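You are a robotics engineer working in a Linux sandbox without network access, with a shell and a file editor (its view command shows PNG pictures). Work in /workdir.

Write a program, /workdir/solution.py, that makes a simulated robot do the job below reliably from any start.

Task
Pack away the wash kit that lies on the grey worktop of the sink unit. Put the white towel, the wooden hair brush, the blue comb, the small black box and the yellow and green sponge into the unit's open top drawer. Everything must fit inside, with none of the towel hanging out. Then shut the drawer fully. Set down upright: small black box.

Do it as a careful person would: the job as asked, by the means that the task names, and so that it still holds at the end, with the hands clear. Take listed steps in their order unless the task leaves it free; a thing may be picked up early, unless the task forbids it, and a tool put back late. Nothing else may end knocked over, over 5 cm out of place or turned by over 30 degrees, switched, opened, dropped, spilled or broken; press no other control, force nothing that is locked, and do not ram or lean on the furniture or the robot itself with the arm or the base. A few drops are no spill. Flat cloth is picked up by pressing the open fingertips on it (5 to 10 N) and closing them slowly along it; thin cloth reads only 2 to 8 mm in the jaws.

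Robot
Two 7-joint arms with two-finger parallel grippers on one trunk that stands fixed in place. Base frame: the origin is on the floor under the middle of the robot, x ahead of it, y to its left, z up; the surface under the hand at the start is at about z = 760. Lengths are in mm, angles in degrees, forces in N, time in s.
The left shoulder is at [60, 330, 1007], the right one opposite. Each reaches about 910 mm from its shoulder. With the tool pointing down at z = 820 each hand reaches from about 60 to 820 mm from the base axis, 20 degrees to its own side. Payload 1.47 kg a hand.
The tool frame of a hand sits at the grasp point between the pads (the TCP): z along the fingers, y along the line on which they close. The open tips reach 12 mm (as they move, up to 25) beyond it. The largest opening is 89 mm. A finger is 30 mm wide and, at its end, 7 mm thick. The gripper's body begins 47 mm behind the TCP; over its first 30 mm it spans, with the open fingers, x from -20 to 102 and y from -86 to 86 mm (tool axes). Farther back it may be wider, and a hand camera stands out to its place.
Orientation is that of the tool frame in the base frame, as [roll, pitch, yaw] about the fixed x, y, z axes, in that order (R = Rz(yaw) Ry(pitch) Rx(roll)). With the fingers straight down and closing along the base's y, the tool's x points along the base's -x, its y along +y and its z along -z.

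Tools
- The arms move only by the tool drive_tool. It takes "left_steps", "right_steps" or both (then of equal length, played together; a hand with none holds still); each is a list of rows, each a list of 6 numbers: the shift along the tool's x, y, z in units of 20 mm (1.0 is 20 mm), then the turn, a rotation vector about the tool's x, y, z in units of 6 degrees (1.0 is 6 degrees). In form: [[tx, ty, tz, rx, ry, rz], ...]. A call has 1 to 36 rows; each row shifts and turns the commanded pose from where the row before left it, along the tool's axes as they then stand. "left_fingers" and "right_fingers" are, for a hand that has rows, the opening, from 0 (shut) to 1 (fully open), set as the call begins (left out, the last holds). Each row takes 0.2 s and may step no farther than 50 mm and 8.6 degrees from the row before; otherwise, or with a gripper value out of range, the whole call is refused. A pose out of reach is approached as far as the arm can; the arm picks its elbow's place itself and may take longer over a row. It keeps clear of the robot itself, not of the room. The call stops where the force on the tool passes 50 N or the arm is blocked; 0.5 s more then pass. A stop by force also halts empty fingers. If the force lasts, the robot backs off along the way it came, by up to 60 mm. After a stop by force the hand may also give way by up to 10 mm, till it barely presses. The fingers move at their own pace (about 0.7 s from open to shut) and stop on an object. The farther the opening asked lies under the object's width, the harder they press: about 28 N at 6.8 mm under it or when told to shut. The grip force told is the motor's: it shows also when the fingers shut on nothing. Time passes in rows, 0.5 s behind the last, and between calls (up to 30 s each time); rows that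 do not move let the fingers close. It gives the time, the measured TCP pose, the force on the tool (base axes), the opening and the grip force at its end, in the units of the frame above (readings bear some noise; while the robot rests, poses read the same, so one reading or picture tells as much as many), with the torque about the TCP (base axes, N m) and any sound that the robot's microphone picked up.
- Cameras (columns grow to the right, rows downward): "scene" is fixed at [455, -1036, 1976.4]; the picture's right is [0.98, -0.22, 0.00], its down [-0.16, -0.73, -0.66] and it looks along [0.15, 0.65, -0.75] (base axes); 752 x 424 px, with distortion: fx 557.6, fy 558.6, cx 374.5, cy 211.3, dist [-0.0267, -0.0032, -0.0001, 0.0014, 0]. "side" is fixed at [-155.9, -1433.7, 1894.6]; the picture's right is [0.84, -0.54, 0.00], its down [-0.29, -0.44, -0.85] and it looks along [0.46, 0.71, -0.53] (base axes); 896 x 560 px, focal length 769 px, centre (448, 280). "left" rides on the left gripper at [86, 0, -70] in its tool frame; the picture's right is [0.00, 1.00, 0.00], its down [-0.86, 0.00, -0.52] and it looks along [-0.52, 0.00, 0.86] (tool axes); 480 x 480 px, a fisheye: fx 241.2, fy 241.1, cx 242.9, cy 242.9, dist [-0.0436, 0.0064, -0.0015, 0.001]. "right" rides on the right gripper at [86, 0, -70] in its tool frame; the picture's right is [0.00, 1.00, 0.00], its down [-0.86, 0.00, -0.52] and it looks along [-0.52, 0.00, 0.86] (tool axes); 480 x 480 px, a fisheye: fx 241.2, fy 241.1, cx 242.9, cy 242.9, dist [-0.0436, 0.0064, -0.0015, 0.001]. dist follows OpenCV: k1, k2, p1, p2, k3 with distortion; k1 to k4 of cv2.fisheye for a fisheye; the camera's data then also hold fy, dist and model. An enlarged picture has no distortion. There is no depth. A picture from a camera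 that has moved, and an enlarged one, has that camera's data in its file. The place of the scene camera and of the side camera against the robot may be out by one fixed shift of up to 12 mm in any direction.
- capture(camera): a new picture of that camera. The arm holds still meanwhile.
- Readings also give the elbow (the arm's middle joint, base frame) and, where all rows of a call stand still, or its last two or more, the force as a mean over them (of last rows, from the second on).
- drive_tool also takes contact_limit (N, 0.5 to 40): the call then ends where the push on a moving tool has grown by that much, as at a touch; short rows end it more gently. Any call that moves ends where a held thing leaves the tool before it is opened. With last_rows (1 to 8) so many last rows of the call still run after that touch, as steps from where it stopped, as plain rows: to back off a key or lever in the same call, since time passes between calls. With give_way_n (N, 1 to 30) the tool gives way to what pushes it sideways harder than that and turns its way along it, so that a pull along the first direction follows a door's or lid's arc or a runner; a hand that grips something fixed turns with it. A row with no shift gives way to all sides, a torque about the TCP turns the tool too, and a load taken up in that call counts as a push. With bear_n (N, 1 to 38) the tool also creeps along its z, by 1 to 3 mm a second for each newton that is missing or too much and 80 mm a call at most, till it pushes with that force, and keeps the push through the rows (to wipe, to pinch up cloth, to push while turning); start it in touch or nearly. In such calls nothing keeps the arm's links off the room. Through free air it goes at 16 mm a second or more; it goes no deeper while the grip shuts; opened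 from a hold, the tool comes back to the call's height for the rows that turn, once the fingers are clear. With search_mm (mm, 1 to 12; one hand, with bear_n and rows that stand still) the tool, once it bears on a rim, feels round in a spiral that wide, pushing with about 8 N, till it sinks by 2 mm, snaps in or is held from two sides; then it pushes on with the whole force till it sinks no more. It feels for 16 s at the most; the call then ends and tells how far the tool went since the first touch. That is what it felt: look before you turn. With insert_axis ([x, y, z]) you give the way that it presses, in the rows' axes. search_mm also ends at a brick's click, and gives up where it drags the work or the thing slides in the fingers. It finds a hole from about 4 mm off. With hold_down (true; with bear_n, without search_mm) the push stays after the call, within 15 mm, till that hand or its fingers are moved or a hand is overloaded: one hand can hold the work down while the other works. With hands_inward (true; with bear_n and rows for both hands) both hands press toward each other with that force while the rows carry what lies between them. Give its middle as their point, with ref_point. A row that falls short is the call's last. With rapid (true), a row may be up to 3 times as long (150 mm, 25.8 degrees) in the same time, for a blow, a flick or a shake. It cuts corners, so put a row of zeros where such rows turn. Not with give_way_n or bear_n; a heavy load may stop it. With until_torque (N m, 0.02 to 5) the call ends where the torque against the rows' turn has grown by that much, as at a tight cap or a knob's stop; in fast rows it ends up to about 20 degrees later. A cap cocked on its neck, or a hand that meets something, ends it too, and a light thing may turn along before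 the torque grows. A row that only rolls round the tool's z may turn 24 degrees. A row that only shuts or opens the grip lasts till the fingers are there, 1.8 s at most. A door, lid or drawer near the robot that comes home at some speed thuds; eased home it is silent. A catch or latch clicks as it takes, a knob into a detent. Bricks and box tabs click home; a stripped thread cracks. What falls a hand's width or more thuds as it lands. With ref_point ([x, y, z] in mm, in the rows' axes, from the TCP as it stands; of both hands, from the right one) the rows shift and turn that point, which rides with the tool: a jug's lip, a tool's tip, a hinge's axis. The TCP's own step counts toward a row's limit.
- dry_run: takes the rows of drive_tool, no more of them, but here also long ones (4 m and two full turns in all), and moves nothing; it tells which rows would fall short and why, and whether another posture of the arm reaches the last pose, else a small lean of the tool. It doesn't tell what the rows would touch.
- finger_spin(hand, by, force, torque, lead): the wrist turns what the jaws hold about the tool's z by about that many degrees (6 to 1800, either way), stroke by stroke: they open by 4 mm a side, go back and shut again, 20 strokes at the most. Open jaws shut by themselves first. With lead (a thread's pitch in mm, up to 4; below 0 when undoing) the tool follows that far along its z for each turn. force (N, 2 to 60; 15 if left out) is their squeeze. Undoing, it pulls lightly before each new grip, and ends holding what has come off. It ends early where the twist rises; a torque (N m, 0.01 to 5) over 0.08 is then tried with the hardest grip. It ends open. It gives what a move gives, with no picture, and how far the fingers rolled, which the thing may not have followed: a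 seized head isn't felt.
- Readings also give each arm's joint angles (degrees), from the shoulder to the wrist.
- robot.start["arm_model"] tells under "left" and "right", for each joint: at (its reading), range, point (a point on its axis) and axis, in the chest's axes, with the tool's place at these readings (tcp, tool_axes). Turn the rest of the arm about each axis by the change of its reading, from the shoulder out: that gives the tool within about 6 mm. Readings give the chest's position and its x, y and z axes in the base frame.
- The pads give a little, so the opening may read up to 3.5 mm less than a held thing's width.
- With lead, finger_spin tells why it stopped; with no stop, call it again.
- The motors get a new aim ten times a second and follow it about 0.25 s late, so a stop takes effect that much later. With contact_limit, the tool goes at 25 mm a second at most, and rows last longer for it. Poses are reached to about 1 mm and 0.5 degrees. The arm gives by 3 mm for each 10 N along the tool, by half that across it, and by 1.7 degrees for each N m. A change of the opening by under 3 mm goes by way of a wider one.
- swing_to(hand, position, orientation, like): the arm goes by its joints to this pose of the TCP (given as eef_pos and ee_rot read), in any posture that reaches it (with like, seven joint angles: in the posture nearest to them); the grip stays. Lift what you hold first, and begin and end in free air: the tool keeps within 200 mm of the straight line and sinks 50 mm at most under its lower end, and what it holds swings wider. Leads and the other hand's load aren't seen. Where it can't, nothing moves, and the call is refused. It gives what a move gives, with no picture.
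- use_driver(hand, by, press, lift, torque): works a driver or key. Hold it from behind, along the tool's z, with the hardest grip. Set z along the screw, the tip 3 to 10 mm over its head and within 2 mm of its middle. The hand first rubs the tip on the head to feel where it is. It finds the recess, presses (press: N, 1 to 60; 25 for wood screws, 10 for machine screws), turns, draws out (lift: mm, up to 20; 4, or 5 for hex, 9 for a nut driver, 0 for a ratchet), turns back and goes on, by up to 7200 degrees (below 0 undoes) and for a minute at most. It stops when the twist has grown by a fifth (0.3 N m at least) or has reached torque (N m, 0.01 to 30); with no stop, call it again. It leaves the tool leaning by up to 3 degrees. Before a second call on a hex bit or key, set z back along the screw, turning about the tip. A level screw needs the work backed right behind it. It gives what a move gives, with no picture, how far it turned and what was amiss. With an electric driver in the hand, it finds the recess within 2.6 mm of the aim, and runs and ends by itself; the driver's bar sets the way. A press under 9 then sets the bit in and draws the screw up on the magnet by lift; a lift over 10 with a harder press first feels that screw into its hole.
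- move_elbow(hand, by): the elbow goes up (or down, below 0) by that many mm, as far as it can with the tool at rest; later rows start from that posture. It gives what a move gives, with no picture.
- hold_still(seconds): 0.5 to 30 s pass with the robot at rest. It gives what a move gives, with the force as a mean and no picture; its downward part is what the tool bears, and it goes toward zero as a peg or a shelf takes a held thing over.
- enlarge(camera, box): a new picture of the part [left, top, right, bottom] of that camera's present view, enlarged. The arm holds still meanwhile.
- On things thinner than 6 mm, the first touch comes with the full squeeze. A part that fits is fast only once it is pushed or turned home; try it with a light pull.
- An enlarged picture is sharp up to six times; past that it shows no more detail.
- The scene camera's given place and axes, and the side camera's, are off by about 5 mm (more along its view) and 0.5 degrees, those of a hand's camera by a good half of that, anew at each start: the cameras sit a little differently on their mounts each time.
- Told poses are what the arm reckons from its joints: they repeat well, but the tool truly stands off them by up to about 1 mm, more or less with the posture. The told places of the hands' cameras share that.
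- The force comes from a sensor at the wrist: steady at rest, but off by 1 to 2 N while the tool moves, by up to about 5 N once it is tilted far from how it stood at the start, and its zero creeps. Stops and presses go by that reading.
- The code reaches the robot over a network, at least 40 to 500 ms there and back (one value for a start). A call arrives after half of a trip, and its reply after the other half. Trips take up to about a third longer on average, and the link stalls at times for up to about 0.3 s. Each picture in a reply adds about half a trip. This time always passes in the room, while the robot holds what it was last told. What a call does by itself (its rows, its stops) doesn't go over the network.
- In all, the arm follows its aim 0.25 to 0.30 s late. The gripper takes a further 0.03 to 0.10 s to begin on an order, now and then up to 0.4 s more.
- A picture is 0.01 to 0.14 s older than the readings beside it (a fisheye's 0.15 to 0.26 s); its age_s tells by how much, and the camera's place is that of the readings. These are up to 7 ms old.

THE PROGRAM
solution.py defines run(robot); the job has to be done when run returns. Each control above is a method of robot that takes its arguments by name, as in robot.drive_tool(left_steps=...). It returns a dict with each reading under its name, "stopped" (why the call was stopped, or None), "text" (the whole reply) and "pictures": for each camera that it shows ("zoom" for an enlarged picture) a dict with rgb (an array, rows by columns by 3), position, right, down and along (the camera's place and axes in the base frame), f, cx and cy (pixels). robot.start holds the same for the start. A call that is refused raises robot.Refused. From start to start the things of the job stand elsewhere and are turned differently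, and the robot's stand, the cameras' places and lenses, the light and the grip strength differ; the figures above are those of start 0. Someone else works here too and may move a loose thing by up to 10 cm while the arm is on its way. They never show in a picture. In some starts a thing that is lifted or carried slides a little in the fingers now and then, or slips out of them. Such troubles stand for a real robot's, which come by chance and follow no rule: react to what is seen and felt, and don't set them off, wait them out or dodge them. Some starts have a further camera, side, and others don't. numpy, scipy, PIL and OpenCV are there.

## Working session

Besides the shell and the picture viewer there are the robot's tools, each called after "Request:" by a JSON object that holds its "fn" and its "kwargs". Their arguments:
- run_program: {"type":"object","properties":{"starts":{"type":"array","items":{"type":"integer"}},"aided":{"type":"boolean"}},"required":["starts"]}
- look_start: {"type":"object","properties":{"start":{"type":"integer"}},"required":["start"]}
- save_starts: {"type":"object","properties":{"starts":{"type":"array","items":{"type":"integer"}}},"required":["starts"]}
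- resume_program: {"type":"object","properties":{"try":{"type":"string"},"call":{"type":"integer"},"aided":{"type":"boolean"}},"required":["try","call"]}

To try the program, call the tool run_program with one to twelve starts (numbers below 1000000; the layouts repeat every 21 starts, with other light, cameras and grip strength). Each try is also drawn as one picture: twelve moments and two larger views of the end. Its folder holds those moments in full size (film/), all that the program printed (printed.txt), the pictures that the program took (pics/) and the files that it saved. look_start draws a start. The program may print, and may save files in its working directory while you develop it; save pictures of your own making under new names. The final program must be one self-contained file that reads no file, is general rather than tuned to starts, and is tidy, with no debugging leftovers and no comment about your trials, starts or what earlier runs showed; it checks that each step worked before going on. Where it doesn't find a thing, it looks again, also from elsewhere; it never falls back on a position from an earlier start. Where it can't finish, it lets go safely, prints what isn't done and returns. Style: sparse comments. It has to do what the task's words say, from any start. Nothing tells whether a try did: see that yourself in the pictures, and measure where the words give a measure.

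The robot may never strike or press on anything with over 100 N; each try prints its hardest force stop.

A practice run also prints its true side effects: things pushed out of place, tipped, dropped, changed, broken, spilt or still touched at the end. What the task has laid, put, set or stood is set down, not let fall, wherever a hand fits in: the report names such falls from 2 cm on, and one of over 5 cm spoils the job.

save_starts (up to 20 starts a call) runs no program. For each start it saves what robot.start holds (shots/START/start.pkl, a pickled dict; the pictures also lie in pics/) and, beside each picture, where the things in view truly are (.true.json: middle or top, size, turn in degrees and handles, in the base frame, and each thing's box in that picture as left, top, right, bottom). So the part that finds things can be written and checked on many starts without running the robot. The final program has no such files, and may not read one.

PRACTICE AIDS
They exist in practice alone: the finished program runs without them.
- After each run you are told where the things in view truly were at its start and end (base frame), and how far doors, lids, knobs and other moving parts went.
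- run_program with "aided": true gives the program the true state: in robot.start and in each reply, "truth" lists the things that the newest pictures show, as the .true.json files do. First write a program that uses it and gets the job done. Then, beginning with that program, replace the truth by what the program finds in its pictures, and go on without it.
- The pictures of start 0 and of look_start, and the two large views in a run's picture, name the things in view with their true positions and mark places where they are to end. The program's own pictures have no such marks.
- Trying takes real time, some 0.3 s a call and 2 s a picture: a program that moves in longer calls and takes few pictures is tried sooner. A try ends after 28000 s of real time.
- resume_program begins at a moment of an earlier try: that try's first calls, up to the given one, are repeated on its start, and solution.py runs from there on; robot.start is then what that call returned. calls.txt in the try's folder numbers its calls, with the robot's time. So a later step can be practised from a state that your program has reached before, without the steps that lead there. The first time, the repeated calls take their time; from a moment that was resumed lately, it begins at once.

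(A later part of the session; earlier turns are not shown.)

```bash
cd /workdir/dev; ./L 34.168 190 | tail -75
```

```text
 26.0 seen#4 brush(187 49 202) e3.3 | comb(210 142 0.7) e3.2
 26.0 seen#4 brush(185 43 207) e3.8 | box(293 324 142) e1.6 | sponge(316 219 153) e1.9
 26.0 seen#4 brush(182 49 195) e3.6 | sponge(313 217 152) e4.1
 26.0 towel patch 60 98
 35.0 pinch (259 -100 939 -11 25 0.0) (259 -100 1181 -11 50 0.0)
 35.0 towel patch 50 100
 43.1 lower -0.1 (-1.2 -0.7 0.8) 62 stopped in row 9 (right hand): the force on the tool changed by as muc
 52.8 pinched (257 -100 942 -11 25 -0.3) 77 (-2.0 -1.2 6.8)
 67.0 towel carried (-70 0.8 814 -0.3 35 -0.1) 71 (-2.7 -1.4 2.4) None
 73.9 towel left 0.0
 77.1 heap 19 ((-176 -73) (-20 86)) False
 85.7 lower 0.0 (0.2 -0.2 0.2) 56 
 90.0 tucked (-70 -8.7 790 0.0 35 0.2) (-2.0 -1.6 -0.9) None
 95.0 heap 22 ((-113 -97) (52 86)) False
103.5 lower 0.0 (-0.3 -0.4 -0.3) 56 
106.6 tucked (-69 -21 790 -0.1 35 0.3) (-2.2 -1.2 -0.7) None
116.9 swing (-152 38 142 150 -28 44 9.6) True (-19 -1.4 13 80 0.3 102 -0.5)
118.9 heap 22 ((-110 -103) (52 86)) False
127.6 lower 0.0 (-0.5 -0.3 -0.2) 56 
130.7 tucked (-67 4.8 788 0.0 35 -0.1) (-2.3 -1.5 -0.8) None
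135.4 elbow (-62 -48 47 149 50 56 -45) (-31 -34 22 152 23 42 -25)
137.0 heap 22 ((-107 -100) (52 89)) False
140.6 seen#12 brush(184 46 198) e2.1 | comb(208 140 0.1) e2.6 | box(294 327 145) e3.0 | sponge(315 217 154) e1.6
144.1 move brush (190 49 944 18 15 0.0) 75 12 (-191 -89 794 90 15 0.0) 5
153.2 grip brush (-0.7 -0.2 0.2 -0.1 -0.1 0.1) 50 27 (-0.6 -1.1 -0.3)
159.9 carried (-191 -89 832 90 15 0.1) 50 27 (-0.1 -1.1 -1.6) None
164.2 lower -0.6 (-0.3 -1.2 -0.4) 50 stopped in row 9 (right hand): the force on the tool changed by as muc
167.3 seen#14 brush(-191 -91 270) e2.7
170.1 elbow (-72 -14 41 140 25 62 -137) (-73 -14 41 140 25 62 -137)
173.7 seen#15 comb(209 140 -0.0) e1.5 | box(293 323 142) e1.3 | sponge(314 216 153) e1.4
173.7 move comb (212 140 938 -0.0 20 0.0) 66 12 (31 40 938 0.0 20 0.0) 4
184.7 lower -1.0 (-1.2 -0.9 0.4) 66 stopped in row 8 (right hand): the force on the tool changed by as muc
187.8 grip comb (-0.8 0.8 0.3 0.2 0.3 0.2) 40 28 (-1.0 -1.4 -0.5)
191.8 carried (31 39 950 -0.3 20 0.2) 40 28 (-1.0 -1.1 -0.6) None
194.0 lower 0.3 (-1.2 -1.1 0.2) 40 stopped in row 8 (right hand): the force on the tool changed by as muc
197.3 seen#17 comb(29 40 -0.6) e1.6 | sponge(316 220 154) e3.7
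199.5 seen#18 comb(28 40 179) e1.3
199.5 move comb (-24 41 920 -0.7 0.0 0.0) 66 26 (-113 0.7 784 -90 0.0 0.0) 5
209.6 grip comb (-0.3 -0.4 -0.2 0.1 -0.1 0.1) 40 28 (0.1 0.3 0.2)
215.8 carried (-113 1.0 822 -90 0.1 0.0) 40 28 (0.1 0.2 -0.1) None
219.9 lower 2.3 (0.7 -0.3 2.2) 40 stopped in row 7 (right hand): the force on the tool changed by as muc
223.4 seen#20 brush(-186 -92 273) e3.6 | comb(-111 -52 90) e1.4
231.9 seen#21 box(294 322 142) e1.4
231.9 seen#22 box(294 322 142) e0.8
237.4 elbow (-24 66 69 63 -31 34 -36) (-0.1 47 18 62 40 36 -70)
238.7 move box (287 314 942 52 55 0.0) 60 12 (66 15 942 30 55 0.0) 4
245.4 not confirmed
248.0 seen#24 box(384 304 136) e1.8
248.0 seen#25 box(384 304 135) e1.5
248.0 no move box
254.5 seen#26 box(383 305 136) e1.6 | sponge(314 218 153) e1.7
254.5 no move box
258.9 seen#27 box(381 305 135) e2.4 | sponge(312 218 153) e1.5
261.8 elbow (40 52 -36 61 -22 37 66) (36 50 -29 60 -30 39 70)
263.3 move sponge (289 230 940 -27 45 0.0) 86 12 (62 43 940 -60 45 0.0) 4
271.4 grip sponge (1.2 0.5 2.8 0.1 0.2 0.0) 40 8.1 (-2.7 0.2 3.0)
276.1 carried (63 43 951 -60 45 0.2) 40 7.2 (-0.8 2.4 2.1) None
278.2 lower 2.6 (-1.0 2.2 4.4) 40 stopped in row 7 (right hand): the force on the tool changed by as muc
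281.3 seen#29 sponge(75 18 120) e1.3
283.5 elbow (54 12 -44 106 -42 57 92) (54 12 -44 106 -42 57 92)
286.0 seen#30 brush(-192 -93 270) e3.9 | comb(-110 -53 90) e3.3 | sponge(75 18 120) e1.4
288.8 move sponge (75 18 936 -60 0.0 0.0) 86 12 (-113 94 786 -90 0.0 0.0) 5
297.4 grip sponge (0.2 -0.1 2.7 0.2 0.2 0.2) 42 10 (0.3 0.6 3.5)
302.9 carried (-114 93 824 -90 -0.0 0.0) 41 8.4 (0.2 0.0 0.1) None
307.0 lower 2.6 (-0.1 -0.2 2.6) 41 stopped in row 8 (right hand): the force on the tool changed by as muc
310.1 seen#32 brush(-198 -91 267) e4.3 | comb(-114 -51 88) e3.3 | sponge(-115 92 90) e1.3
314.9 heap 19 ((-77 -100) (52 89)) False
314.9 seen#33 brush(-190 -92 -88) e2.8 | comb(-111 -53 90) e2.0 | sponge(-115 92 91) e1.6
314.9 no move box
321.1 seen#34 box(384 303 136) e1.7
321.1 no move box
321.1 no move box
328.4 swing (138 -27 -114 76 -33 62 17) True (3.4 -1.8 -8.7 80 -0.2 102 0.1)
330.7 seen#35 box(384 306 136) e1.7
330.7 no move box
```

View /workdir/runs/034_start168/film.png

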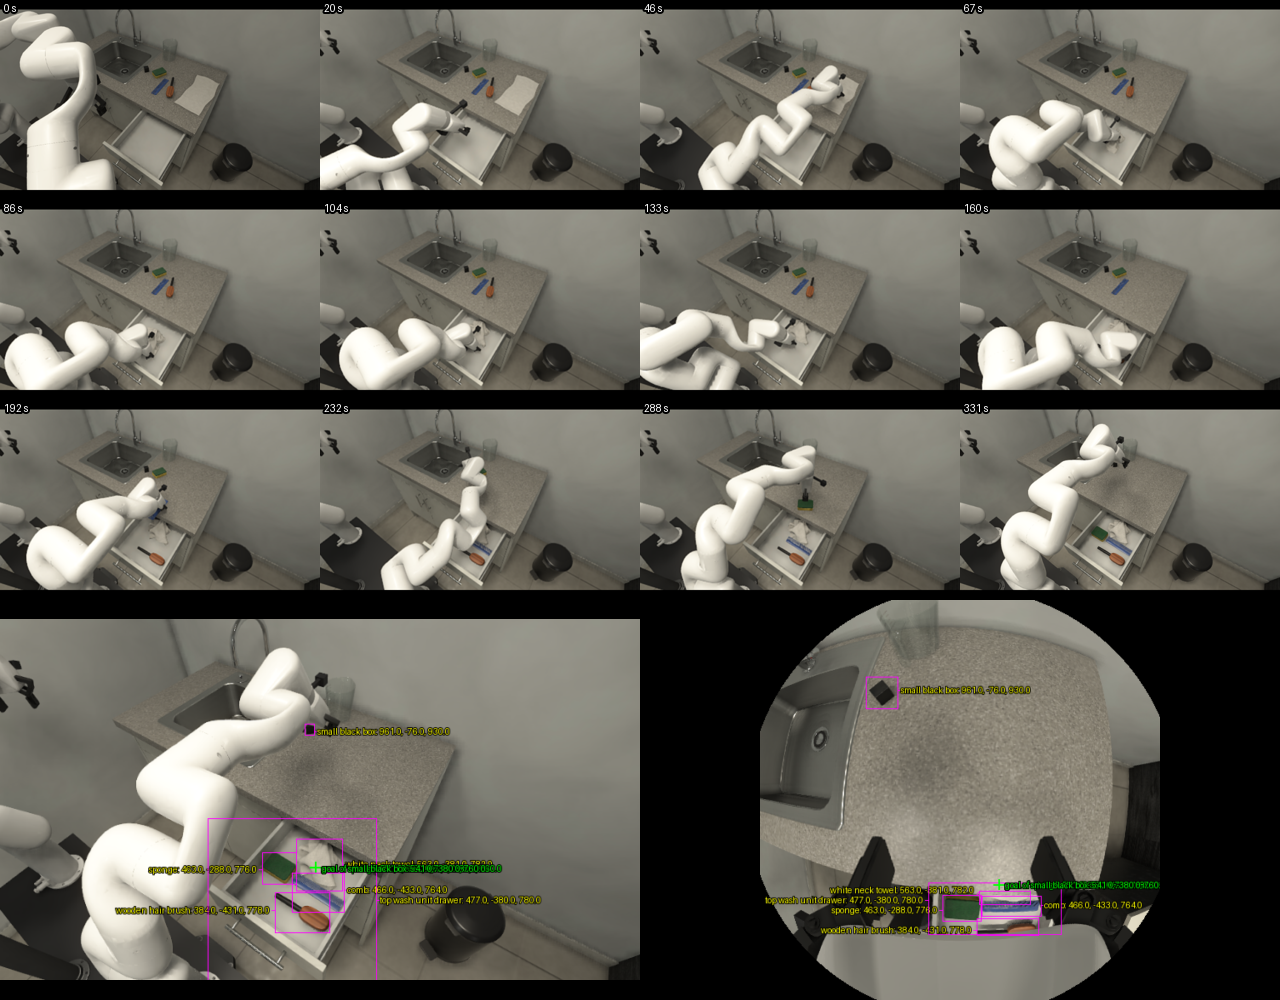

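```bash
cd /workdir/dev; for s in 169 170 171 172 173 174 175 176 177 178 179; do echo "== $s"; ./L 34.$s 150 | grep -E "not |no move|box up|stopped \(|Trouble|True$|swing|pushed [0-9]|move |grip " | grep -v "^.\{6\}seen" | awk '{ if ($2=="move") printf "%s:mv-%s ", $1,$3; else if ($2=="grip") printf "g "; else if ($2=="swing") printf "swing "; else printf "[%s] ", $0 } END {print ""}'; done; cat ../summ2.py | head -30
```

```text
== 169
139.7:mv-brush g 170.1:mv-brush g 209.7:mv-comb [220.0 not confirmed] 228.3:mv-comb g 264.8:mv-comb g 297.4:mv-box g 338.8:mv-sponge g [397.8 pushed 1003 (-2.5 -0.3 -1.1) None False] [416.5 pushed 27 (-0.8 -0.7 -1.0) stopped in row 14 (left hand): the force True] 
== 170
100.4:mv-brush g 129.9:mv-brush g 158.8:mv-comb g 182.8:mv-comb g 220.1:mv-box g 255.7:mv-sponge g [304.8 pushed 988 (-3.9 -0.1 -0.5) None False] [321.8 pushed 9.2 (-3.0 2.7 1.9) stopped in row 14 (left hand): the force True] 
== 171
swing 136.5:mv-brush g 170.2:mv-comb [180.3 not confirmed] 189.9:mv-comb g 214.6:mv-comb g 249.9:mv-box g 285.9:mv-sponge g [336.6 pushed 985 (-0.1 0.2 -0.1) None False] [352.7 pushed 0.0 (-1.6 1.7 1.0) stopped in row 14 (left hand): the force True] 
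== 172
113.0:mv-brush g 141.7:mv-brush g 174.7:mv-comb g 199.0:mv-comb g 236.4:mv-box g 270.5:mv-sponge g [321.8 pushed 1002 (-3.5 -0.2 -0.4) None False] [340.5 pushed 11 (-1.7 -0.0 0.5) stopped in row 14 (left hand): the force True] 
== 173
117.2:mv-brush [124.8 not confirmed] 140.3:mv-brush g 171.6:mv-comb g 205.9:mv-comb g 246.3:mv-box g 283.8:mv-sponge g [335.9 pushed 1007 (-1.6 1.6 1.6) None False] [354.7 pushed 15 (2.3 -0.8 1.2) stopped in row 15 (left hand): the force True] 
== 174
118.7:mv-brush g 156.2:mv-comb g 183.1:mv-comb g 226.0:mv-box g 261.8:mv-box g 301.5:mv-sponge g [384.0 pushed 995 (-3.9 0.8 -0.1) None False] [404.1 pushed 1.2 (-1.8 0.8 0.6) stopped in row 14 (left hand): the force True] 
== 175
113.8:mv-brush g 149.8:mv-comb g 175.7:mv-comb g 213.3:mv-box g 250.3:mv-sponge g [300.7 pushed 996 (-2.6 0.6 1.7) None False] [318.6 pushed 7.0 (-1.3 0.3 1.3) stopped in row 13 (left hand): the force True] 
== 176
115.6:mv-brush g 151.8:mv-comb [161.8 not confirmed] 172.7:mv-comb g 201.4:mv-comb g 241.5:mv-box g 271.2:mv-box g 307.4:mv-sponge g [390.5 pushed 1002 (-3.3 -0.2 0.2) None False] [408.6 pushed 4.8 (-1.2 -0.5 0.6) stopped in row 14 (left hand): the force True] 
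== 177
134.2:mv-brush g 169.4:mv-comb g 198.2:mv-comb g 233.8:mv-box g [266.6 box up (0.0 0.0 1.0)] 273.5:mv-box g 299.5:mv-sponge g [349.2 pushed 999 (-4.0 -0.6 0.4) None False] [366.9 pushed 19 (-1.6 -0.1 1.0) stopped in row 13 (left hand): the force True] 
== 178
101.0:mv-brush g 129.4:mv-comb g 156.0:mv-comb g 193.6:mv-box g 229.2:mv-sponge g [308.7 pushed 996 (-2.4 0.1 -0.7) None False] [326.9 pushed 10 (-0.0 1.7 0.4) stopped in row 14 (left hand): the force True] 
== 179
116.1:mv-brush g 151.7:mv-comb g 180.2:mv-comb g 220.8:mv-box g 256.7:mv-sponge g [342.5 pushed 939 (-3.6 0.9 0.8) None False] [361.4 pushed 0.0 (-1.9 1.9 0.8) stopped in row 16 (left hand): the force True] 
import pickle,json,glob,sys,numpy as np
for i in range(int(sys.argv[1]),int(sys.argv[2])):
    s=pickle.load(open(f'shots/{i}/start.pkl','rb'))
    T={}
    for f in sorted(glob.glob(f'shots/{i}/pics/*.true.json')):
        for t in json.load(open(f))['things']: T[t['name']]=t
    d=T['top wash unit drawer']; a=-np.array(d['axis'][:2]); a/=np.linalg.norm(a); l=np.array([-a[1],a[0]]); h=np.array(d['handles'][0][:2])
    def loc(p): q=np.array(p[:2])-h; return '(%4d,%4d)'%(q@a,q@l)
    ang=np.degrees(np.arctan2(a[1],a[0]))
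    o=f"{i:2d} {'S' if 'side' in s['pictures'] else '-'} ang {ang:3.0f} h {h} open {d['now']:.0f} "
    for n in ['white neck towel','wooden hair brush','comb','sponge','small black box']:
        t=T.get(n)
        if t is None: o+=' MISSING'; continue
        o+=f" {n.split()[-1]}{loc(t['centre'])}"+(f"y{(t['yaw']-ang+180)%360-180:4.0f}" if 'yaw' in t else '')
    print(o, [n for n in T if n not in ['white neck towel','wooden hair brush','comb','sponge','small black box','top wash unit drawer','top wash unit drawer inside']])
```

Request:
{"fn": "run_program", "kwargs": {"starts": [180,181,182,183,184,185,186,187,188,189,192,201]}}

```text
start 180: the program ran to its end; ended at 357 s after 207 calls; force stops 0; side effects: none; picture: runs/035_start180/film.png
truly, at the start (base frame, mm): white neck towel middle [874.0, -496.0, 913.0], its own corners [[707.0, -394.0, 920.0], [699.0, -569.0, 913.0], [1032.0, -584.0, 920.0], [1039.0, -410.0, 913.0]], 100% lying open; top wash unit drawer inside top [541.0, -380.0, 760.0], turned -90.0 degrees; wooden hair brush middle [644.0, -455.0, 928.0], turned 85.0 degrees; comb middle [719.0, -235.0, 912.0], turned -15.0 degrees; sponge middle [669.0, -125.0, 926.0]; small black box middle [883.0, -330.0, 930.0], turned 169.0 degrees; top wash unit drawer middle [477.0, -380.0, 780.0], slid to 350.0 (shut 0.0, open 475.0)
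truly, at the end (base frame, mm): white neck towel middle [916.0, -396.0, 779.0], its own corners [[826.0, -418.0, 761.0], [841.0, -478.0, 771.0], [969.0, -449.0, 767.0], [880.0, -327.0, 762.0]], 31% lying open; wooden hair brush middle [734.0, -426.0, 778.0], turned 88.0 degrees; comb middle [809.0, -437.0, 764.0], turned -89.0 degrees; sponge middle [814.0, -287.0, 776.0]; small black box middle [735.0, -271.0, 779.0], turned -90.0 degrees; top wash unit drawer middle [827.0, -380.0, 780.0], slid to 0.0 (shut 0.0, open 475.0); second wash unit drawer middle [827.0, -380.0, 636.0], slid to 0.0 (shut 0.0, open 475.0)
truly, parts that move: top wash unit drawer slides from 0 (shut) to 475 (open) mm: 350 at the start, -0 to 350 on the way, 0 at the end; second wash unit drawer slides from 0 (shut) to 475 (open) mm: 0 at the start, 0 to 0 on the way, 0 at the end; third wash unit drawer slides from 0 (shut) to 475 (open) mm: 0 at the start, 0 to 0 on the way, 0 at the end
The wash kit is packed and the drawer is shut.

start 181: the program ran to its end; ended at 427 s after 223 calls; force stops 0; side effects: none; picture: runs/035_start181/film.png
truly, at the start (base frame, mm): white neck towel middle [924.0, -496.0, 913.0], its own corners [[757.0, -394.0, 920.0], [749.0, -569.0, 913.0], [1082.0, -584.0, 920.0], [1089.0, -410.0, 913.0]], 100% lying open; top wash unit drawer inside top [591.0, -380.0, 760.0], turned -90.0 degrees; wooden hair brush middle [688.0, -346.0, 928.0], turned 88.0 degrees; comb middle [819.0, -198.0, 912.0], turned -9.0 degrees; sponge middle [730.0, -71.0, 926.0]; small black box middle [872.0, -366.0, 930.0], turned -140.0 degrees; top wash unit drawer middle [527.0, -380.0, 780.0], slid to 350.0 (shut 0.0, open 475.0)
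truly, at the end (base frame, mm): white neck towel middle [963.0, -381.0, 784.0], its own corners [[900.0, -358.0, 778.0], [903.0, -429.0, 765.0], [975.0, -440.0, 762.0], [927.0, -309.0, 762.0]], 24% lying open; wooden hair brush middle [797.0, -427.0, 778.0], turned 89.0 degrees; comb middle [863.0, -431.0, 761.0], turned 90.0 degrees; sponge middle [863.0, -287.0, 776.0]; small black box middle [785.0, -281.0, 779.0], turned 90.0 degrees; top wash unit drawer middle [877.0, -380.0, 780.0], slid to 0.0 (shut 0.0, open 475.0); second wash unit drawer middle [877.0, -380.0, 636.0], slid to 0.0 (shut 0.0, open 475.0)
truly, parts that move: top wash unit drawer slides from 0 (shut) to 475 (open) mm: 350 at the start, -0 to 350 on the way, 0 at the end; second wash unit drawer slides from 0 (shut) to 475 (open) mm: 0 at the start, 0 to 0 on the way, 0 at the end; third wash unit drawer slides from 0 (shut) to 475 (open) mm: 0 at the start, 0 to 0 on the way, 0 at the end
The wash kit is packed and the drawer is shut.

start 182: the program ran to its end; ended at 376 s after 172 calls; force stops 0; side effects: none; picture: runs/035_start182/film.png
truly, at the start (base frame, mm): white neck towel middle [898.0, 196.0, 913.0], its own corners [[708.0, 151.0, 920.0], [826.0, 22.0, 913.0], [1072.0, 246.0, 920.0], [954.0, 374.0, 913.0]], 100% lying open; top wash unit drawer inside top [581.0, 43.0, 760.0], turned -45.0 degrees; wooden hair brush middle [709.0, 303.0, 928.0], turned 135.0 degrees; comb middle [576.0, 236.0, 912.0], turned 30.0 degrees; sponge middle [450.0, 301.0, 926.0]; small black box middle [510.0, 445.0, 930.0], turned -100.0 degrees; top wash unit drawer middle [535.0, -2.0, 780.0], slid to 350.0 (shut 0.0, open 475.0)
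truly, at the end (base frame, mm): white neck towel middle [891.0, 320.0, 779.0], its own corners [[782.0, 363.0, 775.0], [880.0, 258.0, 771.0], [938.0, 329.0, 762.0], [835.0, 304.0, 763.0]], 29% lying open; wooden hair brush middle [753.0, 147.0, 778.0], turned 132.0 degrees; comb middle [812.0, 199.0, 761.0], turned -45.0 degrees; sponge middle [707.0, 303.0, 776.0]; small black box middle [650.0, 252.0, 779.0], turned 135.0 degrees; top wash unit drawer middle [782.0, 245.0, 780.0], slid to -0.0 (shut 0.0, open 475.0); second wash unit drawer middle [782.0, 245.0, 636.0], slid to 0.0 (shut 0.0, open 475.0)
truly, parts that move: top wash unit drawer slides from 0 (shut) to 475 (open) mm: 350 at the start, -0 to 350 on the way, -0 at the end; second wash unit drawer slides from 0 (shut) to 475 (open) mm: 0 at the start, 0 to 0 on the way, 0 at the end; third wash unit drawer slides from 0 (shut) to 475 (open) mm: 0 at the start, 0 to 0 on the way, 0 at the end; tap spout turns from 0 (shut) to 60 (open) degrees: 0 at the start, 0 to 0 on the way, 0 at the end; tap lever turns from 0 (shut) to 40 (open) degrees: -0 at the start, -0 to -0 on the way, -0 at the end; right wash unit sink cupboard door turns from 0 (shut) to 94 (open) degrees: 0 at the start, 0 to 0 on the way, 0 at the end
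The wash kit is packed and the drawer is shut.

start 183: the program ran to its end; ended at 313 s after 167 calls; force stops 0; side effects: none; picture: runs/035_start183/film.png
truly, at the start (base frame, mm): white neck towel middle [898.0, 196.0, 913.0], its own corners [[708.0, 151.0, 920.0], [826.0, 22.0, 913.0], [1072.0, 246.0, 920.0], [954.0, 374.0, 913.0]], 100% lying open; top wash unit drawer inside top [581.0, 43.0, 760.0], turned -45.0 degrees; wooden hair brush middle [745.0, 371.0, 928.0], turned -124.0 degrees; comb middle [648.0, 96.0, 912.0], turned 111.0 degrees; sponge middle [508.0, 412.0, 926.0]; small black box middle [694.0, 241.0, 930.0], turned 125.0 degrees; top wash unit drawer middle [535.0, -2.0, 780.0], slid to 350.0 (shut 0.0, open 475.0)
truly, at the end (base frame, mm): white neck towel middle [879.0, 322.0, 778.0], its own corners [[758.0, 335.0, 766.0], [853.0, 250.0, 765.0], [935.0, 321.0, 762.0], [823.0, 337.0, 762.0]], 33% lying open; wooden hair brush middle [747.0, 139.0, 778.0], turned 106.0 degrees; comb middle [782.0, 226.0, 761.0], turned 134.0 degrees; sponge middle [705.0, 304.0, 778.0]; small black box middle [648.0, 251.0, 779.0], turned 45.0 degrees; top wash unit drawer middle [782.0, 245.0, 780.0], slid to -0.0 (shut 0.0, open 475.0); second wash unit drawer middle [782.0, 245.0, 636.0], slid to 0.0 (shut 0.0, open 475.0)
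truly, parts that move: top wash unit drawer slides from 0 (shut) to 475 (open) mm: 350 at the start, -0 to 350 on the way, -0 at the end; second wash unit drawer slides from 0 (shut) to 475 (open) mm: 0 at the start, 0 to 0 on the way, 0 at the end; third wash unit drawer slides from 0 (shut) to 475 (open) mm: 0 at the start, 0 to 0 on the way, 0 at the end; right wash unit sink cupboard door turns from 0 (shut) to 94 (open) degrees: 0 at the start, 0 to 0 on the way, 0 at the end
The wash kit is packed and the drawer is shut.

start 184: the program ran to its end; ended at 343 s after 181 calls; force stops 0; side effects: none; picture: runs/035_start184/film.png
truly, at the start (base frame, mm): white neck towel middle [898.0, 196.0, 913.0], its own corners [[708.0, 151.0, 920.0], [826.0, 22.0, 913.0], [1072.0, 246.0, 920.0], [954.0, 374.0, 913.0]], 100% lying open; top wash unit drawer inside top [581.0, 43.0, 760.0], turned -45.0 degrees; wooden hair brush middle [764.0, 343.0, 928.0], turned 171.0 degrees; comb middle [656.0, 86.0, 912.0], turned -33.0 degrees; sponge middle [439.0, 316.0, 926.0]; small black box middle [633.0, 261.0, 930.0], turned -38.0 degrees; top wash unit drawer middle [535.0, -2.0, 780.0], slid to 350.0 (shut 0.0, open 475.0)
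truly, at the end (base frame, mm): white neck towel middle [889.0, 332.0, 780.0], its own corners [[785.0, 300.0, 762.0], [888.0, 266.0, 762.0], [916.0, 380.0, 762.0], [881.0, 291.0, 762.0]], 25% lying open; wooden hair brush middle [746.0, 140.0, 778.0], turned 102.0 degrees; comb middle [798.0, 225.0, 761.0], turned -45.0 degrees; sponge middle [714.0, 310.0, 778.0]; small black box middle [649.0, 253.0, 779.0], turned -45.0 degrees; top wash unit drawer middle [782.0, 245.0, 780.0], slid to -0.0 (shut 0.0, open 475.0); second wash unit drawer middle [782.0, 245.0, 636.0], slid to 0.0 (shut 0.0, open 475.0)
truly, parts that move: top wash unit drawer slides from 0 (shut) to 475 (open) mm: 350 at the start, -0 to 350 on the way, -0 at the end; second wash unit drawer slides from 0 (shut) to 475 (open) mm: 0 at the start, 0 to 0 on the way, 0 at the end; third wash unit drawer slides from 0 (shut) to 475 (open) mm: 0 at the start, 0 to 0 on the way, 0 at the end; right wash unit sink cupboard door turns from 0 (shut) to 94 (open) degrees: 0 at the start, 0 to 0 on the way, 0 at the end
The wash kit is packed and the drawer is shut.

start 185: the program ran to its end; ended at 433 s after 200 calls; force stops 0; side effects: none; picture: runs/035_start185/film.png
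truly, at the start (base frame, mm): white neck towel middle [898.0, 196.0, 913.0], its own corners [[708.0, 151.0, 920.0], [826.0, 22.0, 913.0], [1072.0, 246.0, 920.0], [954.0, 374.0, 913.0]], 100% lying open; top wash unit drawer inside top [581.0, 43.0, 760.0], turned -45.0 degrees; wooden hair brush middle [732.0, 262.0, 928.0], turned 53.0 degrees; comb middle [591.0, 294.0, 912.0], turned -138.0 degrees; sponge middle [549.0, 441.0, 926.0]; small black box middle [783.0, 440.0, 930.0], turned 78.0 degrees; top wash unit drawer middle [535.0, -2.0, 780.0], slid to 350.0 (shut 0.0, open 475.0)
truly, at the end (base frame, mm): white neck towel middle [880.0, 328.0, 779.0], its own corners [[764.0, 331.0, 766.0], [864.0, 243.0, 764.0], [921.0, 360.0, 762.0], [831.0, 305.0, 762.0]], 34% lying open; wooden hair brush middle [750.0, 138.0, 778.0], turned -13.0 degrees; comb middle [819.0, 211.0, 761.0], turned 134.0 degrees; sponge middle [705.0, 308.0, 776.0]; small black box middle [649.0, 254.0, 779.0], turned 45.0 degrees; top wash unit drawer middle [782.0, 245.0, 780.0], slid to 0.0 (shut 0.0, open 475.0); second wash unit drawer middle [782.0, 245.0, 636.0], slid to 0.0 (shut 0.0, open 475.0)
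truly, parts that move: top wash unit drawer slides from 0 (shut) to 475 (open) mm: 350 at the start, -0 to 350 on the way, 0 at the end; second wash unit drawer slides from 0 (shut) to 475 (open) mm: 0 at the start, 0 to 0 on the way, 0 at the end; third wash unit drawer slides from 0 (shut) to 475 (open) mm: 0 at the start, 0 to 0 on the way, 0 at the end; tap lever turns from 0 (shut) to 40 (open) degrees: -0 at the start, -0 to -0 on the way, -0 at the end; tap spout turns from 0 (shut) to 60 (open) degrees: 0 at the start, 0 to 0 on the way, 0 at the end; right wash unit sink cupboard door turns from 0 (shut) to 94 (open) degrees: 0 at the start, 0 to 0 on the way, 0 at the end
The wash kit is packed and the drawer is shut.

start 186: the program ran to its end; ended at 345 s after 183 calls; force stops 0; side effects: none; picture: runs/035_start186/film.png
truly, at the start (base frame, mm): white neck towel middle [898.0, 196.0, 913.0], its own corners [[708.0, 151.0, 920.0], [826.0, 22.0, 913.0], [1072.0, 246.0, 920.0], [954.0, 374.0, 913.0]], 100% lying open; top wash unit drawer inside top [581.0, 43.0, 760.0], turned -45.0 degrees; wooden hair brush middle [655.0, 219.0, 928.0], turned -103.0 degrees; comb middle [738.0, 420.0, 912.0], turned 39.0 degrees; sponge middle [484.0, 302.0, 926.0]; small black box middle [560.0, 341.0, 930.0], turned -13.0 degrees; top wash unit drawer middle [535.0, -2.0, 780.0], slid to 350.0 (shut 0.0, open 475.0); measuring jug middle [730.0, 593.0, 982.0], turned -135.0 degrees
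truly, at the end (base frame, mm): white neck towel middle [882.0, 342.0, 780.0], its own corners [[761.0, 310.0, 762.0], [877.0, 267.0, 762.0], [922.0, 378.0, 762.0], [860.0, 308.0, 762.0]], 30% lying open; wooden hair brush middle [757.0, 150.0, 778.0], turned -47.0 degrees; comb middle [810.0, 200.0, 761.0], turned -45.0 degrees; sponge middle [707.0, 305.0, 776.0]; small black box middle [648.0, 254.0, 779.0], turned -45.0 degrees; top wash unit drawer middle [783.0, 245.0, 780.0], slid to 0.0 (shut 0.0, open 475.0); second wash unit drawer middle [783.0, 245.0, 636.0], slid to 0.0 (shut 0.0, open 475.0)
truly, parts that move: top wash unit drawer slides from 0 (shut) to 475 (open) mm: 350 at the start, -0 to 350 on the way, 0 at the end; second wash unit drawer slides from 0 (shut) to 475 (open) mm: 0 at the start, 0 to 0 on the way, 0 at the end; third wash unit drawer slides from 0 (shut) to 475 (open) mm: 0 at the start, 0 to 0 on the way, 0 at the end; right wash unit sink cupboard door turns from 0 (shut) to 94 (open) degrees: 0 at the start, 0 to 0 on the way, 0 at the end
The wash kit is packed and the drawer is shut.

start 187: the program ran to its end; ended at 373 s after 222 calls; force stops 0; side effects: none; picture: runs/035_start187/film.png
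truly, at the start (base frame, mm): white neck towel middle [924.0, -496.0, 913.0], its own corners [[757.0, -394.0, 920.0], [749.0, -569.0, 913.0], [1082.0, -584.0, 920.0], [1089.0, -410.0, 913.0]], 100% lying open; top wash unit drawer inside top [591.0, -380.0, 760.0], turned -90.0 degrees; wooden hair brush middle [775.0, -330.0, 928.0], turned -180.0 degrees; comb middle [713.0, -240.0, 912.0], turned -180.0 degrees; sponge middle [702.0, -113.0, 926.0]; small black box middle [827.0, -94.0, 930.0], turned -10.0 degrees; top wash unit drawer middle [527.0, -380.0, 780.0], slid to 350.0 (shut 0.0, open 475.0)
truly, at the end (base frame, mm): white neck towel middle [966.0, -377.0, 785.0], its own corners [[905.0, -353.0, 763.0], [919.0, -438.0, 765.0], [983.0, -433.0, 762.0], [925.0, -303.0, 762.0]], 24% lying open; wooden hair brush middle [788.0, -428.0, 778.0], turned 91.0 degrees; comb middle [865.0, -432.0, 761.0], turned 90.0 degrees; sponge middle [864.0, -286.0, 776.0]; small black box middle [786.0, -282.0, 779.0], turned -90.0 degrees; top wash unit drawer middle [877.0, -380.0, 780.0], slid to 0.0 (shut 0.0, open 475.0); second wash unit drawer middle [877.0, -380.0, 636.0], slid to 0.0 (shut 0.0, open 475.0)
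truly, parts that move: top wash unit drawer slides from 0 (shut) to 475 (open) mm: 350 at the start, -0 to 350 on the way, 0 at the end; second wash unit drawer slides from 0 (shut) to 475 (open) mm: 0 at the start, 0 to 0 on the way, 0 at the end; third wash unit drawer slides from 0 (shut) to 475 (open) mm: 0 at the start, 0 to 0 on the way, 0 at the end; tap lever turns from 0 (shut) to 40 (open) degrees: -0 at the start, -0 to -0 on the way, -0 at the end; tap spout turns from 0 (shut) to 60 (open) degrees: 0 at the start, 0 to 0 on the way, 0 at the end
The wash kit is packed and the drawer is shut.

start 188: the program ran to its end; ended at 344 s after 163 calls; force stops 0; side effects: none; picture: runs/035_start188/film.png
truly, at the start (base frame, mm): white neck towel middle [898.0, 196.0, 913.0], its own corners [[708.0, 151.0, 920.0], [826.0, 22.0, 913.0], [1072.0, 246.0, 920.0], [954.0, 374.0, 913.0]], 100% lying open; top wash unit drawer inside top [581.0, 43.0, 760.0], turned -45.0 degrees; wooden hair brush middle [732.0, 264.0, 928.0], turned -128.0 degrees; comb middle [554.0, 214.0, 912.0], turned -135.0 degrees; sponge middle [459.0, 315.0, 926.0]; small black box middle [525.0, 424.0, 930.0], turned 158.0 degrees; top wash unit drawer middle [535.0, -2.0, 780.0], slid to 350.0 (shut 0.0, open 475.0)
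truly, at the end (base frame, mm): white neck towel middle [878.0, 339.0, 780.0], its own corners [[765.0, 323.0, 771.0], [890.0, 296.0, 773.0], [919.0, 371.0, 762.0], [831.0, 307.0, 762.0]], 29% lying open; wooden hair brush middle [749.0, 138.0, 778.0], turned 107.0 degrees; comb middle [824.0, 214.0, 761.0], turned 135.0 degrees; sponge middle [706.0, 303.0, 776.0]; small black box middle [648.0, 252.0, 779.0], turned 135.0 degrees; top wash unit drawer middle [782.0, 245.0, 780.0], slid to 0.0 (shut 0.0, open 475.0); second wash unit drawer middle [782.0, 245.0, 636.0], slid to 0.0 (shut 0.0, open 475.0)
truly, parts that move: top wash unit drawer slides from 0 (shut) to 475 (open) mm: 350 at the start, -0 to 350 on the way, 0 at the end; second wash unit drawer slides from 0 (shut) to 475 (open) mm: 0 at the start, 0 to 0 on the way, 0 at the end; third wash unit drawer slides from 0 (shut) to 475 (open) mm: 0 at the start, 0 to 0 on the way, 0 at the end; tap lever turns from 0 (shut) to 40 (open) degrees: -0 at the start, -0 to -0 on the way, -0 at the end; tap spout turns from 0 (shut) to 60 (open) degrees: 0 at the start, 0 to 0 on the way, 0 at the end; right wash unit sink cupboard door turns from 0 (shut) to 94 (open) degrees: 0 at the start, 0 to 0 on the way, 0 at the end
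The wash kit is packed and the drawer is shut.

start 189: the program ran to its end; ended at 500 s after 243 calls; force stops 0; side effects: none; picture: runs/035_start189/film.png
truly, at the start (base frame, mm): white neck towel middle [874.0, -497.0, 913.0], its own corners [[707.0, -394.0, 920.0], [699.0, -569.0, 913.0], [1031.0, -585.0, 920.0], [1039.0, -411.0, 913.0]], 100% lying open; top wash unit drawer inside top [541.0, -380.0, 760.0], turned -90.0 degrees; wooden hair brush middle [802.0, -318.0, 928.0], turned -159.0 degrees; comb middle [786.0, -240.0, 912.0], turned 180.0 degrees; sponge middle [892.0, -163.0, 926.0]; small black box middle [871.0, -57.0, 930.0], turned -128.0 degrees; top wash unit drawer middle [476.0, -380.0, 780.0], slid to 350.0 (shut 0.0, open 475.0)
truly, at the end (base frame, mm): white neck towel middle [912.0, -382.0, 782.0], its own corners [[847.0, -372.0, 766.0], [870.0, -442.0, 766.0], [912.0, -423.0, 762.0], [872.0, -321.0, 762.0]], 28% lying open; wooden hair brush middle [733.0, -432.0, 778.0], turned -89.0 degrees; comb middle [813.0, -434.0, 761.0], turned 90.0 degrees; sponge middle [813.0, -288.0, 776.0]; small black box middle [736.0, -267.0, 779.0], turned -90.0 degrees; top wash unit drawer middle [826.0, -380.0, 780.0], slid to 0.0 (shut 0.0, open 475.0); second wash unit drawer middle [826.0, -380.0, 636.0], slid to 0.0 (shut 0.0, open 475.0)
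truly, parts that move: top wash unit drawer slides from 0 (shut) to 475 (open) mm: 350 at the start, -0 to 350 on the way, 0 at the end; second wash unit drawer slides from 0 (shut) to 475 (open) mm: 0 at the start, 0 to 0 on the way, 0 at the end; third wash unit drawer slides from 0 (shut) to 475 (open) mm: 0 at the start, 0 to 0 on the way, 0 at the end; tap lever turns from 0 (shut) to 40 (open) degrees: -0 at the start, -0 to -0 on the way, -0 at the end; tap spout turns from 0 (shut) to 60 (open) degrees: 0 at the start, 0 to 0 on the way, 0 at the end
The wash kit is packed and the drawer is shut.

start 192: the program ran to its end; ended at 362 s after 192 calls; force stops 0; side effects: none; picture: runs/035_start192/film.png
truly, at the start (base frame, mm): white neck towel middle [596.0, 924.0, 913.0], its own corners [[494.0, 757.0, 920.0], [669.0, 749.0, 913.0], [684.0, 1082.0, 920.0], [510.0, 1089.0, 913.0]], 100% lying open; top wash unit drawer inside top [480.0, 591.0, 760.0], turned 0.0 degrees; wooden hair brush middle [420.0, 842.0, 928.0], turned 77.0 degrees; comb middle [295.0, 888.0, 912.0], turned 93.0 degrees; sponge middle [189.0, 807.0, 926.0]; small black box middle [209.0, 682.0, 930.0], turned 58.0 degrees; top wash unit drawer middle [480.0, 527.0, 780.0], slid to 350.0 (shut 0.0, open 475.0)
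truly, at the end (base frame, mm): white neck towel middle [487.0, 993.0, 781.0], its own corners [[494.0, 909.0, 765.0], [531.0, 952.0, 772.0], [491.0, 1048.0, 762.0], [425.0, 918.0, 774.0]], 30% lying open; wooden hair brush middle [538.0, 785.0, 778.0], turned 2.0 degrees; comb middle [532.0, 865.0, 761.0], turned 0.0 degrees; sponge middle [383.0, 864.0, 776.0]; small black box middle [381.0, 776.0, 779.0], turned 1.0 degrees; top wash unit drawer middle [480.0, 877.0, 780.0], slid to 0.0 (shut 0.0, open 475.0); second wash unit drawer middle [480.0, 877.0, 636.0], slid to 0.0 (shut 0.0, open 475.0)
truly, parts that move: top wash unit drawer slides from 0 (shut) to 475 (open) mm: 350 at the start, -0 to 350.1 on the way, 0 at the end; second wash unit drawer slides from 0 (shut) to 475 (open) mm: 0 at the start, 0 to 0 on the way, 0 at the end; third wash unit drawer slides from 0 (shut) to 475 (open) mm: 0 at the start, 0 to 0 on the way, 0 at the end
The wash kit is packed and the drawer is shut.

start 201: the program ran to its end; ended at 377 s after 219 calls; force stops 0; side effects: none; picture: runs/035_start201/film.png
truly, at the start (base frame, mm): white neck towel middle [874.0, -496.0, 913.0], its own corners [[707.0, -394.0, 920.0], [699.0, -569.0, 913.0], [1032.0, -584.0, 920.0], [1039.0, -410.0, 913.0]], 100% lying open; top wash unit drawer inside top [541.0, -380.0, 760.0], turned -90.0 degrees; wooden hair brush middle [644.0, -455.0, 928.0], turned 85.0 degrees; comb middle [719.0, -235.0, 912.0], turned -15.0 degrees; sponge middle [669.0, -125.0, 926.0]; small black box middle [883.0, -330.0, 930.0], turned 169.0 degrees; top wash unit drawer middle [477.0, -380.0, 780.0], slid to 350.0 (shut 0.0, open 475.0)
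truly, at the end (base frame, mm): white neck towel middle [919.0, -396.0, 779.0], its own corners [[878.0, -350.0, 775.0], [842.0, -434.0, 766.0], [926.0, -461.0, 763.0], [890.0, -336.0, 763.0]], 35% lying open; wooden hair brush middle [735.0, -424.0, 778.0], turned 88.0 degrees; comb middle [793.0, -432.0, 761.0], turned 90.0 degrees; sponge middle [812.0, -284.0, 776.0]; small black box middle [735.0, -267.0, 779.0], turned -90.0 degrees; top wash unit drawer middle [827.0, -380.0, 780.0], slid to -0.0 (shut 0.0, open 475.0); second wash unit drawer middle [827.0, -380.0, 636.0], slid to 0.0 (shut 0.0, open 475.0)
truly, parts that move: top wash unit drawer slides from 0 (shut) to 475 (open) mm: 350 at the start, -0 to 350 on the way, -0 at the end; second wash unit drawer slides from 0 (shut) to 475 (open) mm: 0 at the start, 0 to 0 on the way, 0 at the end; third wash unit drawer slides from 0 (shut) to 475 (open) mm: 0 at the start, 0 to 0 on the way, 0 at the end
The wash kit is packed and the drawer is shut.
```

```bash
cd /workdir/dev; cat > /tmp/ev.sh <<'E'
r=$1; shift
for s in "$@"; do echo "== $s"; ./L $r.$s 150 | grep -E "not |no move|box up|stopped \(|Trouble|True$|swing|move |grip |carried|towel left" | grep -v "^.\{6\}seen" | awk '{ if ($2=="move") printf "%s:mv-%s ", $1,$3; else if ($2=="grip") printf "g%s ", $10; else if ($2=="carried") printf "c%s ", $9; else if ($2=="swing") printf "swing "; else if ($2=="pushed" || $3=="carried") printf ""; else printf "[%s] ", $0 } END {print ""}'; done
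E
bash /tmp/ev.sh 35 180 181 182 183 184 185 186 187 188 189 192 201
```

```text
== 180
[ 72.7 towel left 0.0] 142.3:mv-brush g50 c50 172.1:mv-comb g40 c40 195.6:mv-comb g40 c40 230.8:mv-box g34 c34 254.6:mv-box g34 c34 swing 295.1:mv-sponge g40 c40 
== 181
[ 84.6 towel left 0.0] 117.2:mv-brush g49 c49 147.4:mv-comb g40 c40 178.7:mv-comb g40 c40 218.3:mv-box [225.6 not confirmed] 247.1:mv-box g30 c30 280.8:mv-box g34 c34 321.4:mv-sponge g40 c40 
== 182
[ 88.9 towel left 0.0] 129.6:mv-brush g50 c50 168.2:mv-comb g40 c40 201.7:mv-comb g40 c40 244.3:mv-box g34 c34 288.6:mv-sponge g40 c40 
== 183
[ 77.6 towel left 0.0] 113.7:mv-brush g49 c49 147.5:mv-comb g40 c40 172.2:mv-comb g40 c40 206.1:mv-box g30 c30 243.2:mv-sponge g41 c40 
== 184
[ 83.1 towel left 0.0] 141.1:mv-brush g50 c50 175.4:mv-comb g40 c40 203.4:mv-comb g40 c40 235.4:mv-box g34 c34 272.0:mv-sponge g40 c40 
== 185
[ 92.2 towel left 0.0] 132.7:mv-brush g50 c50 171.4:mv-comb g40 c40 200.6:mv-comb g40 c40 243.2:mv-box g30 c30 274.4:mv-box g30 c30 320.2:mv-sponge g40 c40 
== 186
[ 80.2 towel left 0.0] 113.8:mv-brush [121.3 not confirmed] 132.6:mv-brush g49 c49 169.8:mv-comb g40 c40 196.5:mv-comb g40 c40 234.0:mv-box g34 c34 271.1:mv-sponge g42 c41 
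== 187
[ 86.9 towel left 0.0] 113.2:mv-brush g49 c49 144.9:mv-comb g40 c0.0 168.7:mv-comb g40 c40 193.9:mv-comb g40 c40 227.3:mv-box g0.0 251.5:mv-box g34 c34 276.0:mv-box g34 c34 313.4:mv-sponge g42 c41 
== 188
[ 83.6 towel left 0.0] 122.2:mv-brush g50 c50 162.0:mv-comb g40 c40 188.6:mv-comb g40 c40 230.7:mv-box g34 c34 265.9:mv-sponge g42 c41 
== 189
[ 89.2 towel left 0.0] 144.5:mv-brush g50 c49 177.9:mv-comb g40 c40 209.1:mv-comb g40 c40 255.6:mv-box g34 c34 290.5:mv-box g34 c0.0 [322.6 box up (0.0 0.0 1.0)] 330.9:mv-box [343.6 not confirmed] 354.5:mv-box g34 c34 388.7:mv-sponge g40 c39 416.0:mv-sponge g39 c40 
== 192
[ 85.9 towel left 0.0] 122.0:mv-brush g50 c50 155.5:mv-comb g40 c40 181.9:mv-comb g40 c40 220.1:mv-box g34 c34 [251.0 box up (0.0 0.0 1.0)] 254.0:mv-box g35 c34 287.9:mv-sponge g42 c41 
== 201
[ 79.4 towel left 0.0] swing 135.3:mv-brush g50 c50 165.4:mv-comb g40 c40 187.9:mv-comb g40 c40 222.1:mv-box g34 c34 247.2:mv-box g34 c34 281.7:mv-sponge g42 c41 
```

```bash
cd /workdir/dev; ./L 35.187 170 | awk '$1>215 && $1<262'; echo; ./L 35.189 170 | awk '$1>283 && $1<385'; echo;  ./L 35.192 170 | awk '$1>215 && $1<285'
```

```text
216.8 seen#21 brush(-191 -5.9 94) e3.6 | comb(-112 -51 90) e1.3
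223.2 seen#22 box(200 285 80) e0.8
223.2 seen#23 box(199 285 80) e0.5
227.3 move box (192 286 945 -10 35 0.0) 60 12 (69 16 945 30 35 0.0) 4
235.9 grip box (-0.8 -1.4 2.3 -0.4 -0.4 0.4) 0.0 19 (0.0 0.3 -1.3)
238.7 seen#25 box(255 323 74) e2.0
238.7 seen#26 box(254 322 75) e1.8
245.1 seen#27 box(254 323 75) e0.9
245.1 seen#28 box(255 322 75) e0.4
251.5 move box (244 325 941 -15 60 0.0) 60 12 (90 26 941 -30 60 0.0) 4
259.5 grip box (-0.2 0.3 0.6 -0.7 0.2 0.4) 34 24 (-0.8 0.1 -2.1)

284.6 seen#25 box(75 20 121) e1.2
284.6 seen#26 box(75 19 120) e0.6
290.5 move box (75 19 949 30 0.0 0.0) 60 12 (-191 110 799 90 0.0 0.0) 5
300.5 grip box (-0.3 0.6 -0.8 -0.2 -0.1 0.0) 34 24 (0.1 -0.7 -0.2)
307.5 carried (-191 110 837 90 -0.3 0.0) 0.0 17 (0.3 -0.5 -0.2) None
311.4 seen#28 brush(-194 -102 269) e4.0 | box(-184 111 0.2) e1.0
311.4 seen#29 box(-183 110 180) e0.5
322.6 label (47 18)
322.6 box up (0.0 0.0 1.0)
330.9 seen#32 box(-183 111 180) e0.8
330.9 seen#33 box(-183 111 -0.1) e0.3
330.9 move box (-183 111 799 90 0.0 0.0) 60 12 (-191 110 799 90 0.0 0.0) 4
343.6 not confirmed
347.2 seen#35 box(-183 111 -0.2) e0.9
347.2 seen#36 box(-183 110 180) e0.4
354.5 move box (-183 110 799 90 0.0 0.0) 60 12 (-191 110 799 90 0.0 0.0) 4
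364.1 grip box (-0.3 -0.2 -0.8 0.3 -0.1 0.1) 34 24 (0.2 -0.1 -0.1)
367.4 carried (-191 110 810 90 -0.1 0.1) 34 24 (0.3 -0.5 -0.3) None
369.7 lower -0.7 (0.1 -0.6 0.0) 34 stopped in row 7 (right hand): the force on the tool changed by as muc
373.3 seen#37 box(-190 112 0.5) e0.9
373.3 seen#38 box(-190 111 -0.1) e0.3

215.5 seen#19 brush(-190 -101 270) e3.6 | comb(-113 -52 -89) e4.2 | box(53 272 59) e1.2 | sponge(178 292 146) e1.5
215.5 seen#20 box(53 271 59) e0.5
220.1 move box (53 271 949 -31 0.0 0.0) 60 12 (-201 100 799 -90 0.0 0.0) 5
229.4 grip box (-0.4 -0.2 -0.7 -0.0 0.1 0.0) 34 28 (0.4 0.1 0.1)
236.3 carried (-202 100 836 -90 0.2 -0.1) 34 28 (0.5 0.3 0.0) None
238.2 lower 24 (0.6 0.0 0.7) 38 stopped in row 6 (left hand): the force on the tool changed by as much
242.1 seen#22 brush(-194 -101 268) e3.7 | comb(-113 -51 90) e3.3 | box(-202 99 0.0) e1.2
242.1 seen#23 box(-202 100 1.8) e1.2
247.9 label (19 16)
251.0 label (70 14)
251.0 box up (0.0 0.0 1.0)
254.0 seen#28 brush(-194 -101 269) e3.6 | comb(-114 -51 90) e3.1 | box(-203 100 0.1) e1.0
254.0 seen#29 box(-202 100 1.8) e1.3
254.0 move box (-202 100 799 -88 0.0 0.0) 60 12 (-201 100 799 -90 0.0 0.0) 2
267.4 grip box (-0.3 0.5 -0.5 0.1 -0.1 0.0) 35 28 (0.3 -0.1 0.4)
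268.8 carried (-203 101 810 -88 -0.1 0.0) 34 27 (0.4 -0.7 -0.1) None
271.0 lower -0.3 (0.5 0.2 0.5) 34 stopped in row 7 (left hand): the force on the tool changed by as much
274.3 seen#31 brush(-193 -101 269) e3.5 | comb(-113 -50 90) e3.3 | box(-203 98 1.7) e1.0
274.3 seen#32 box(-203 99 182) e1.2
282.6 seen#33 sponge(178 291 147) e1.4
```

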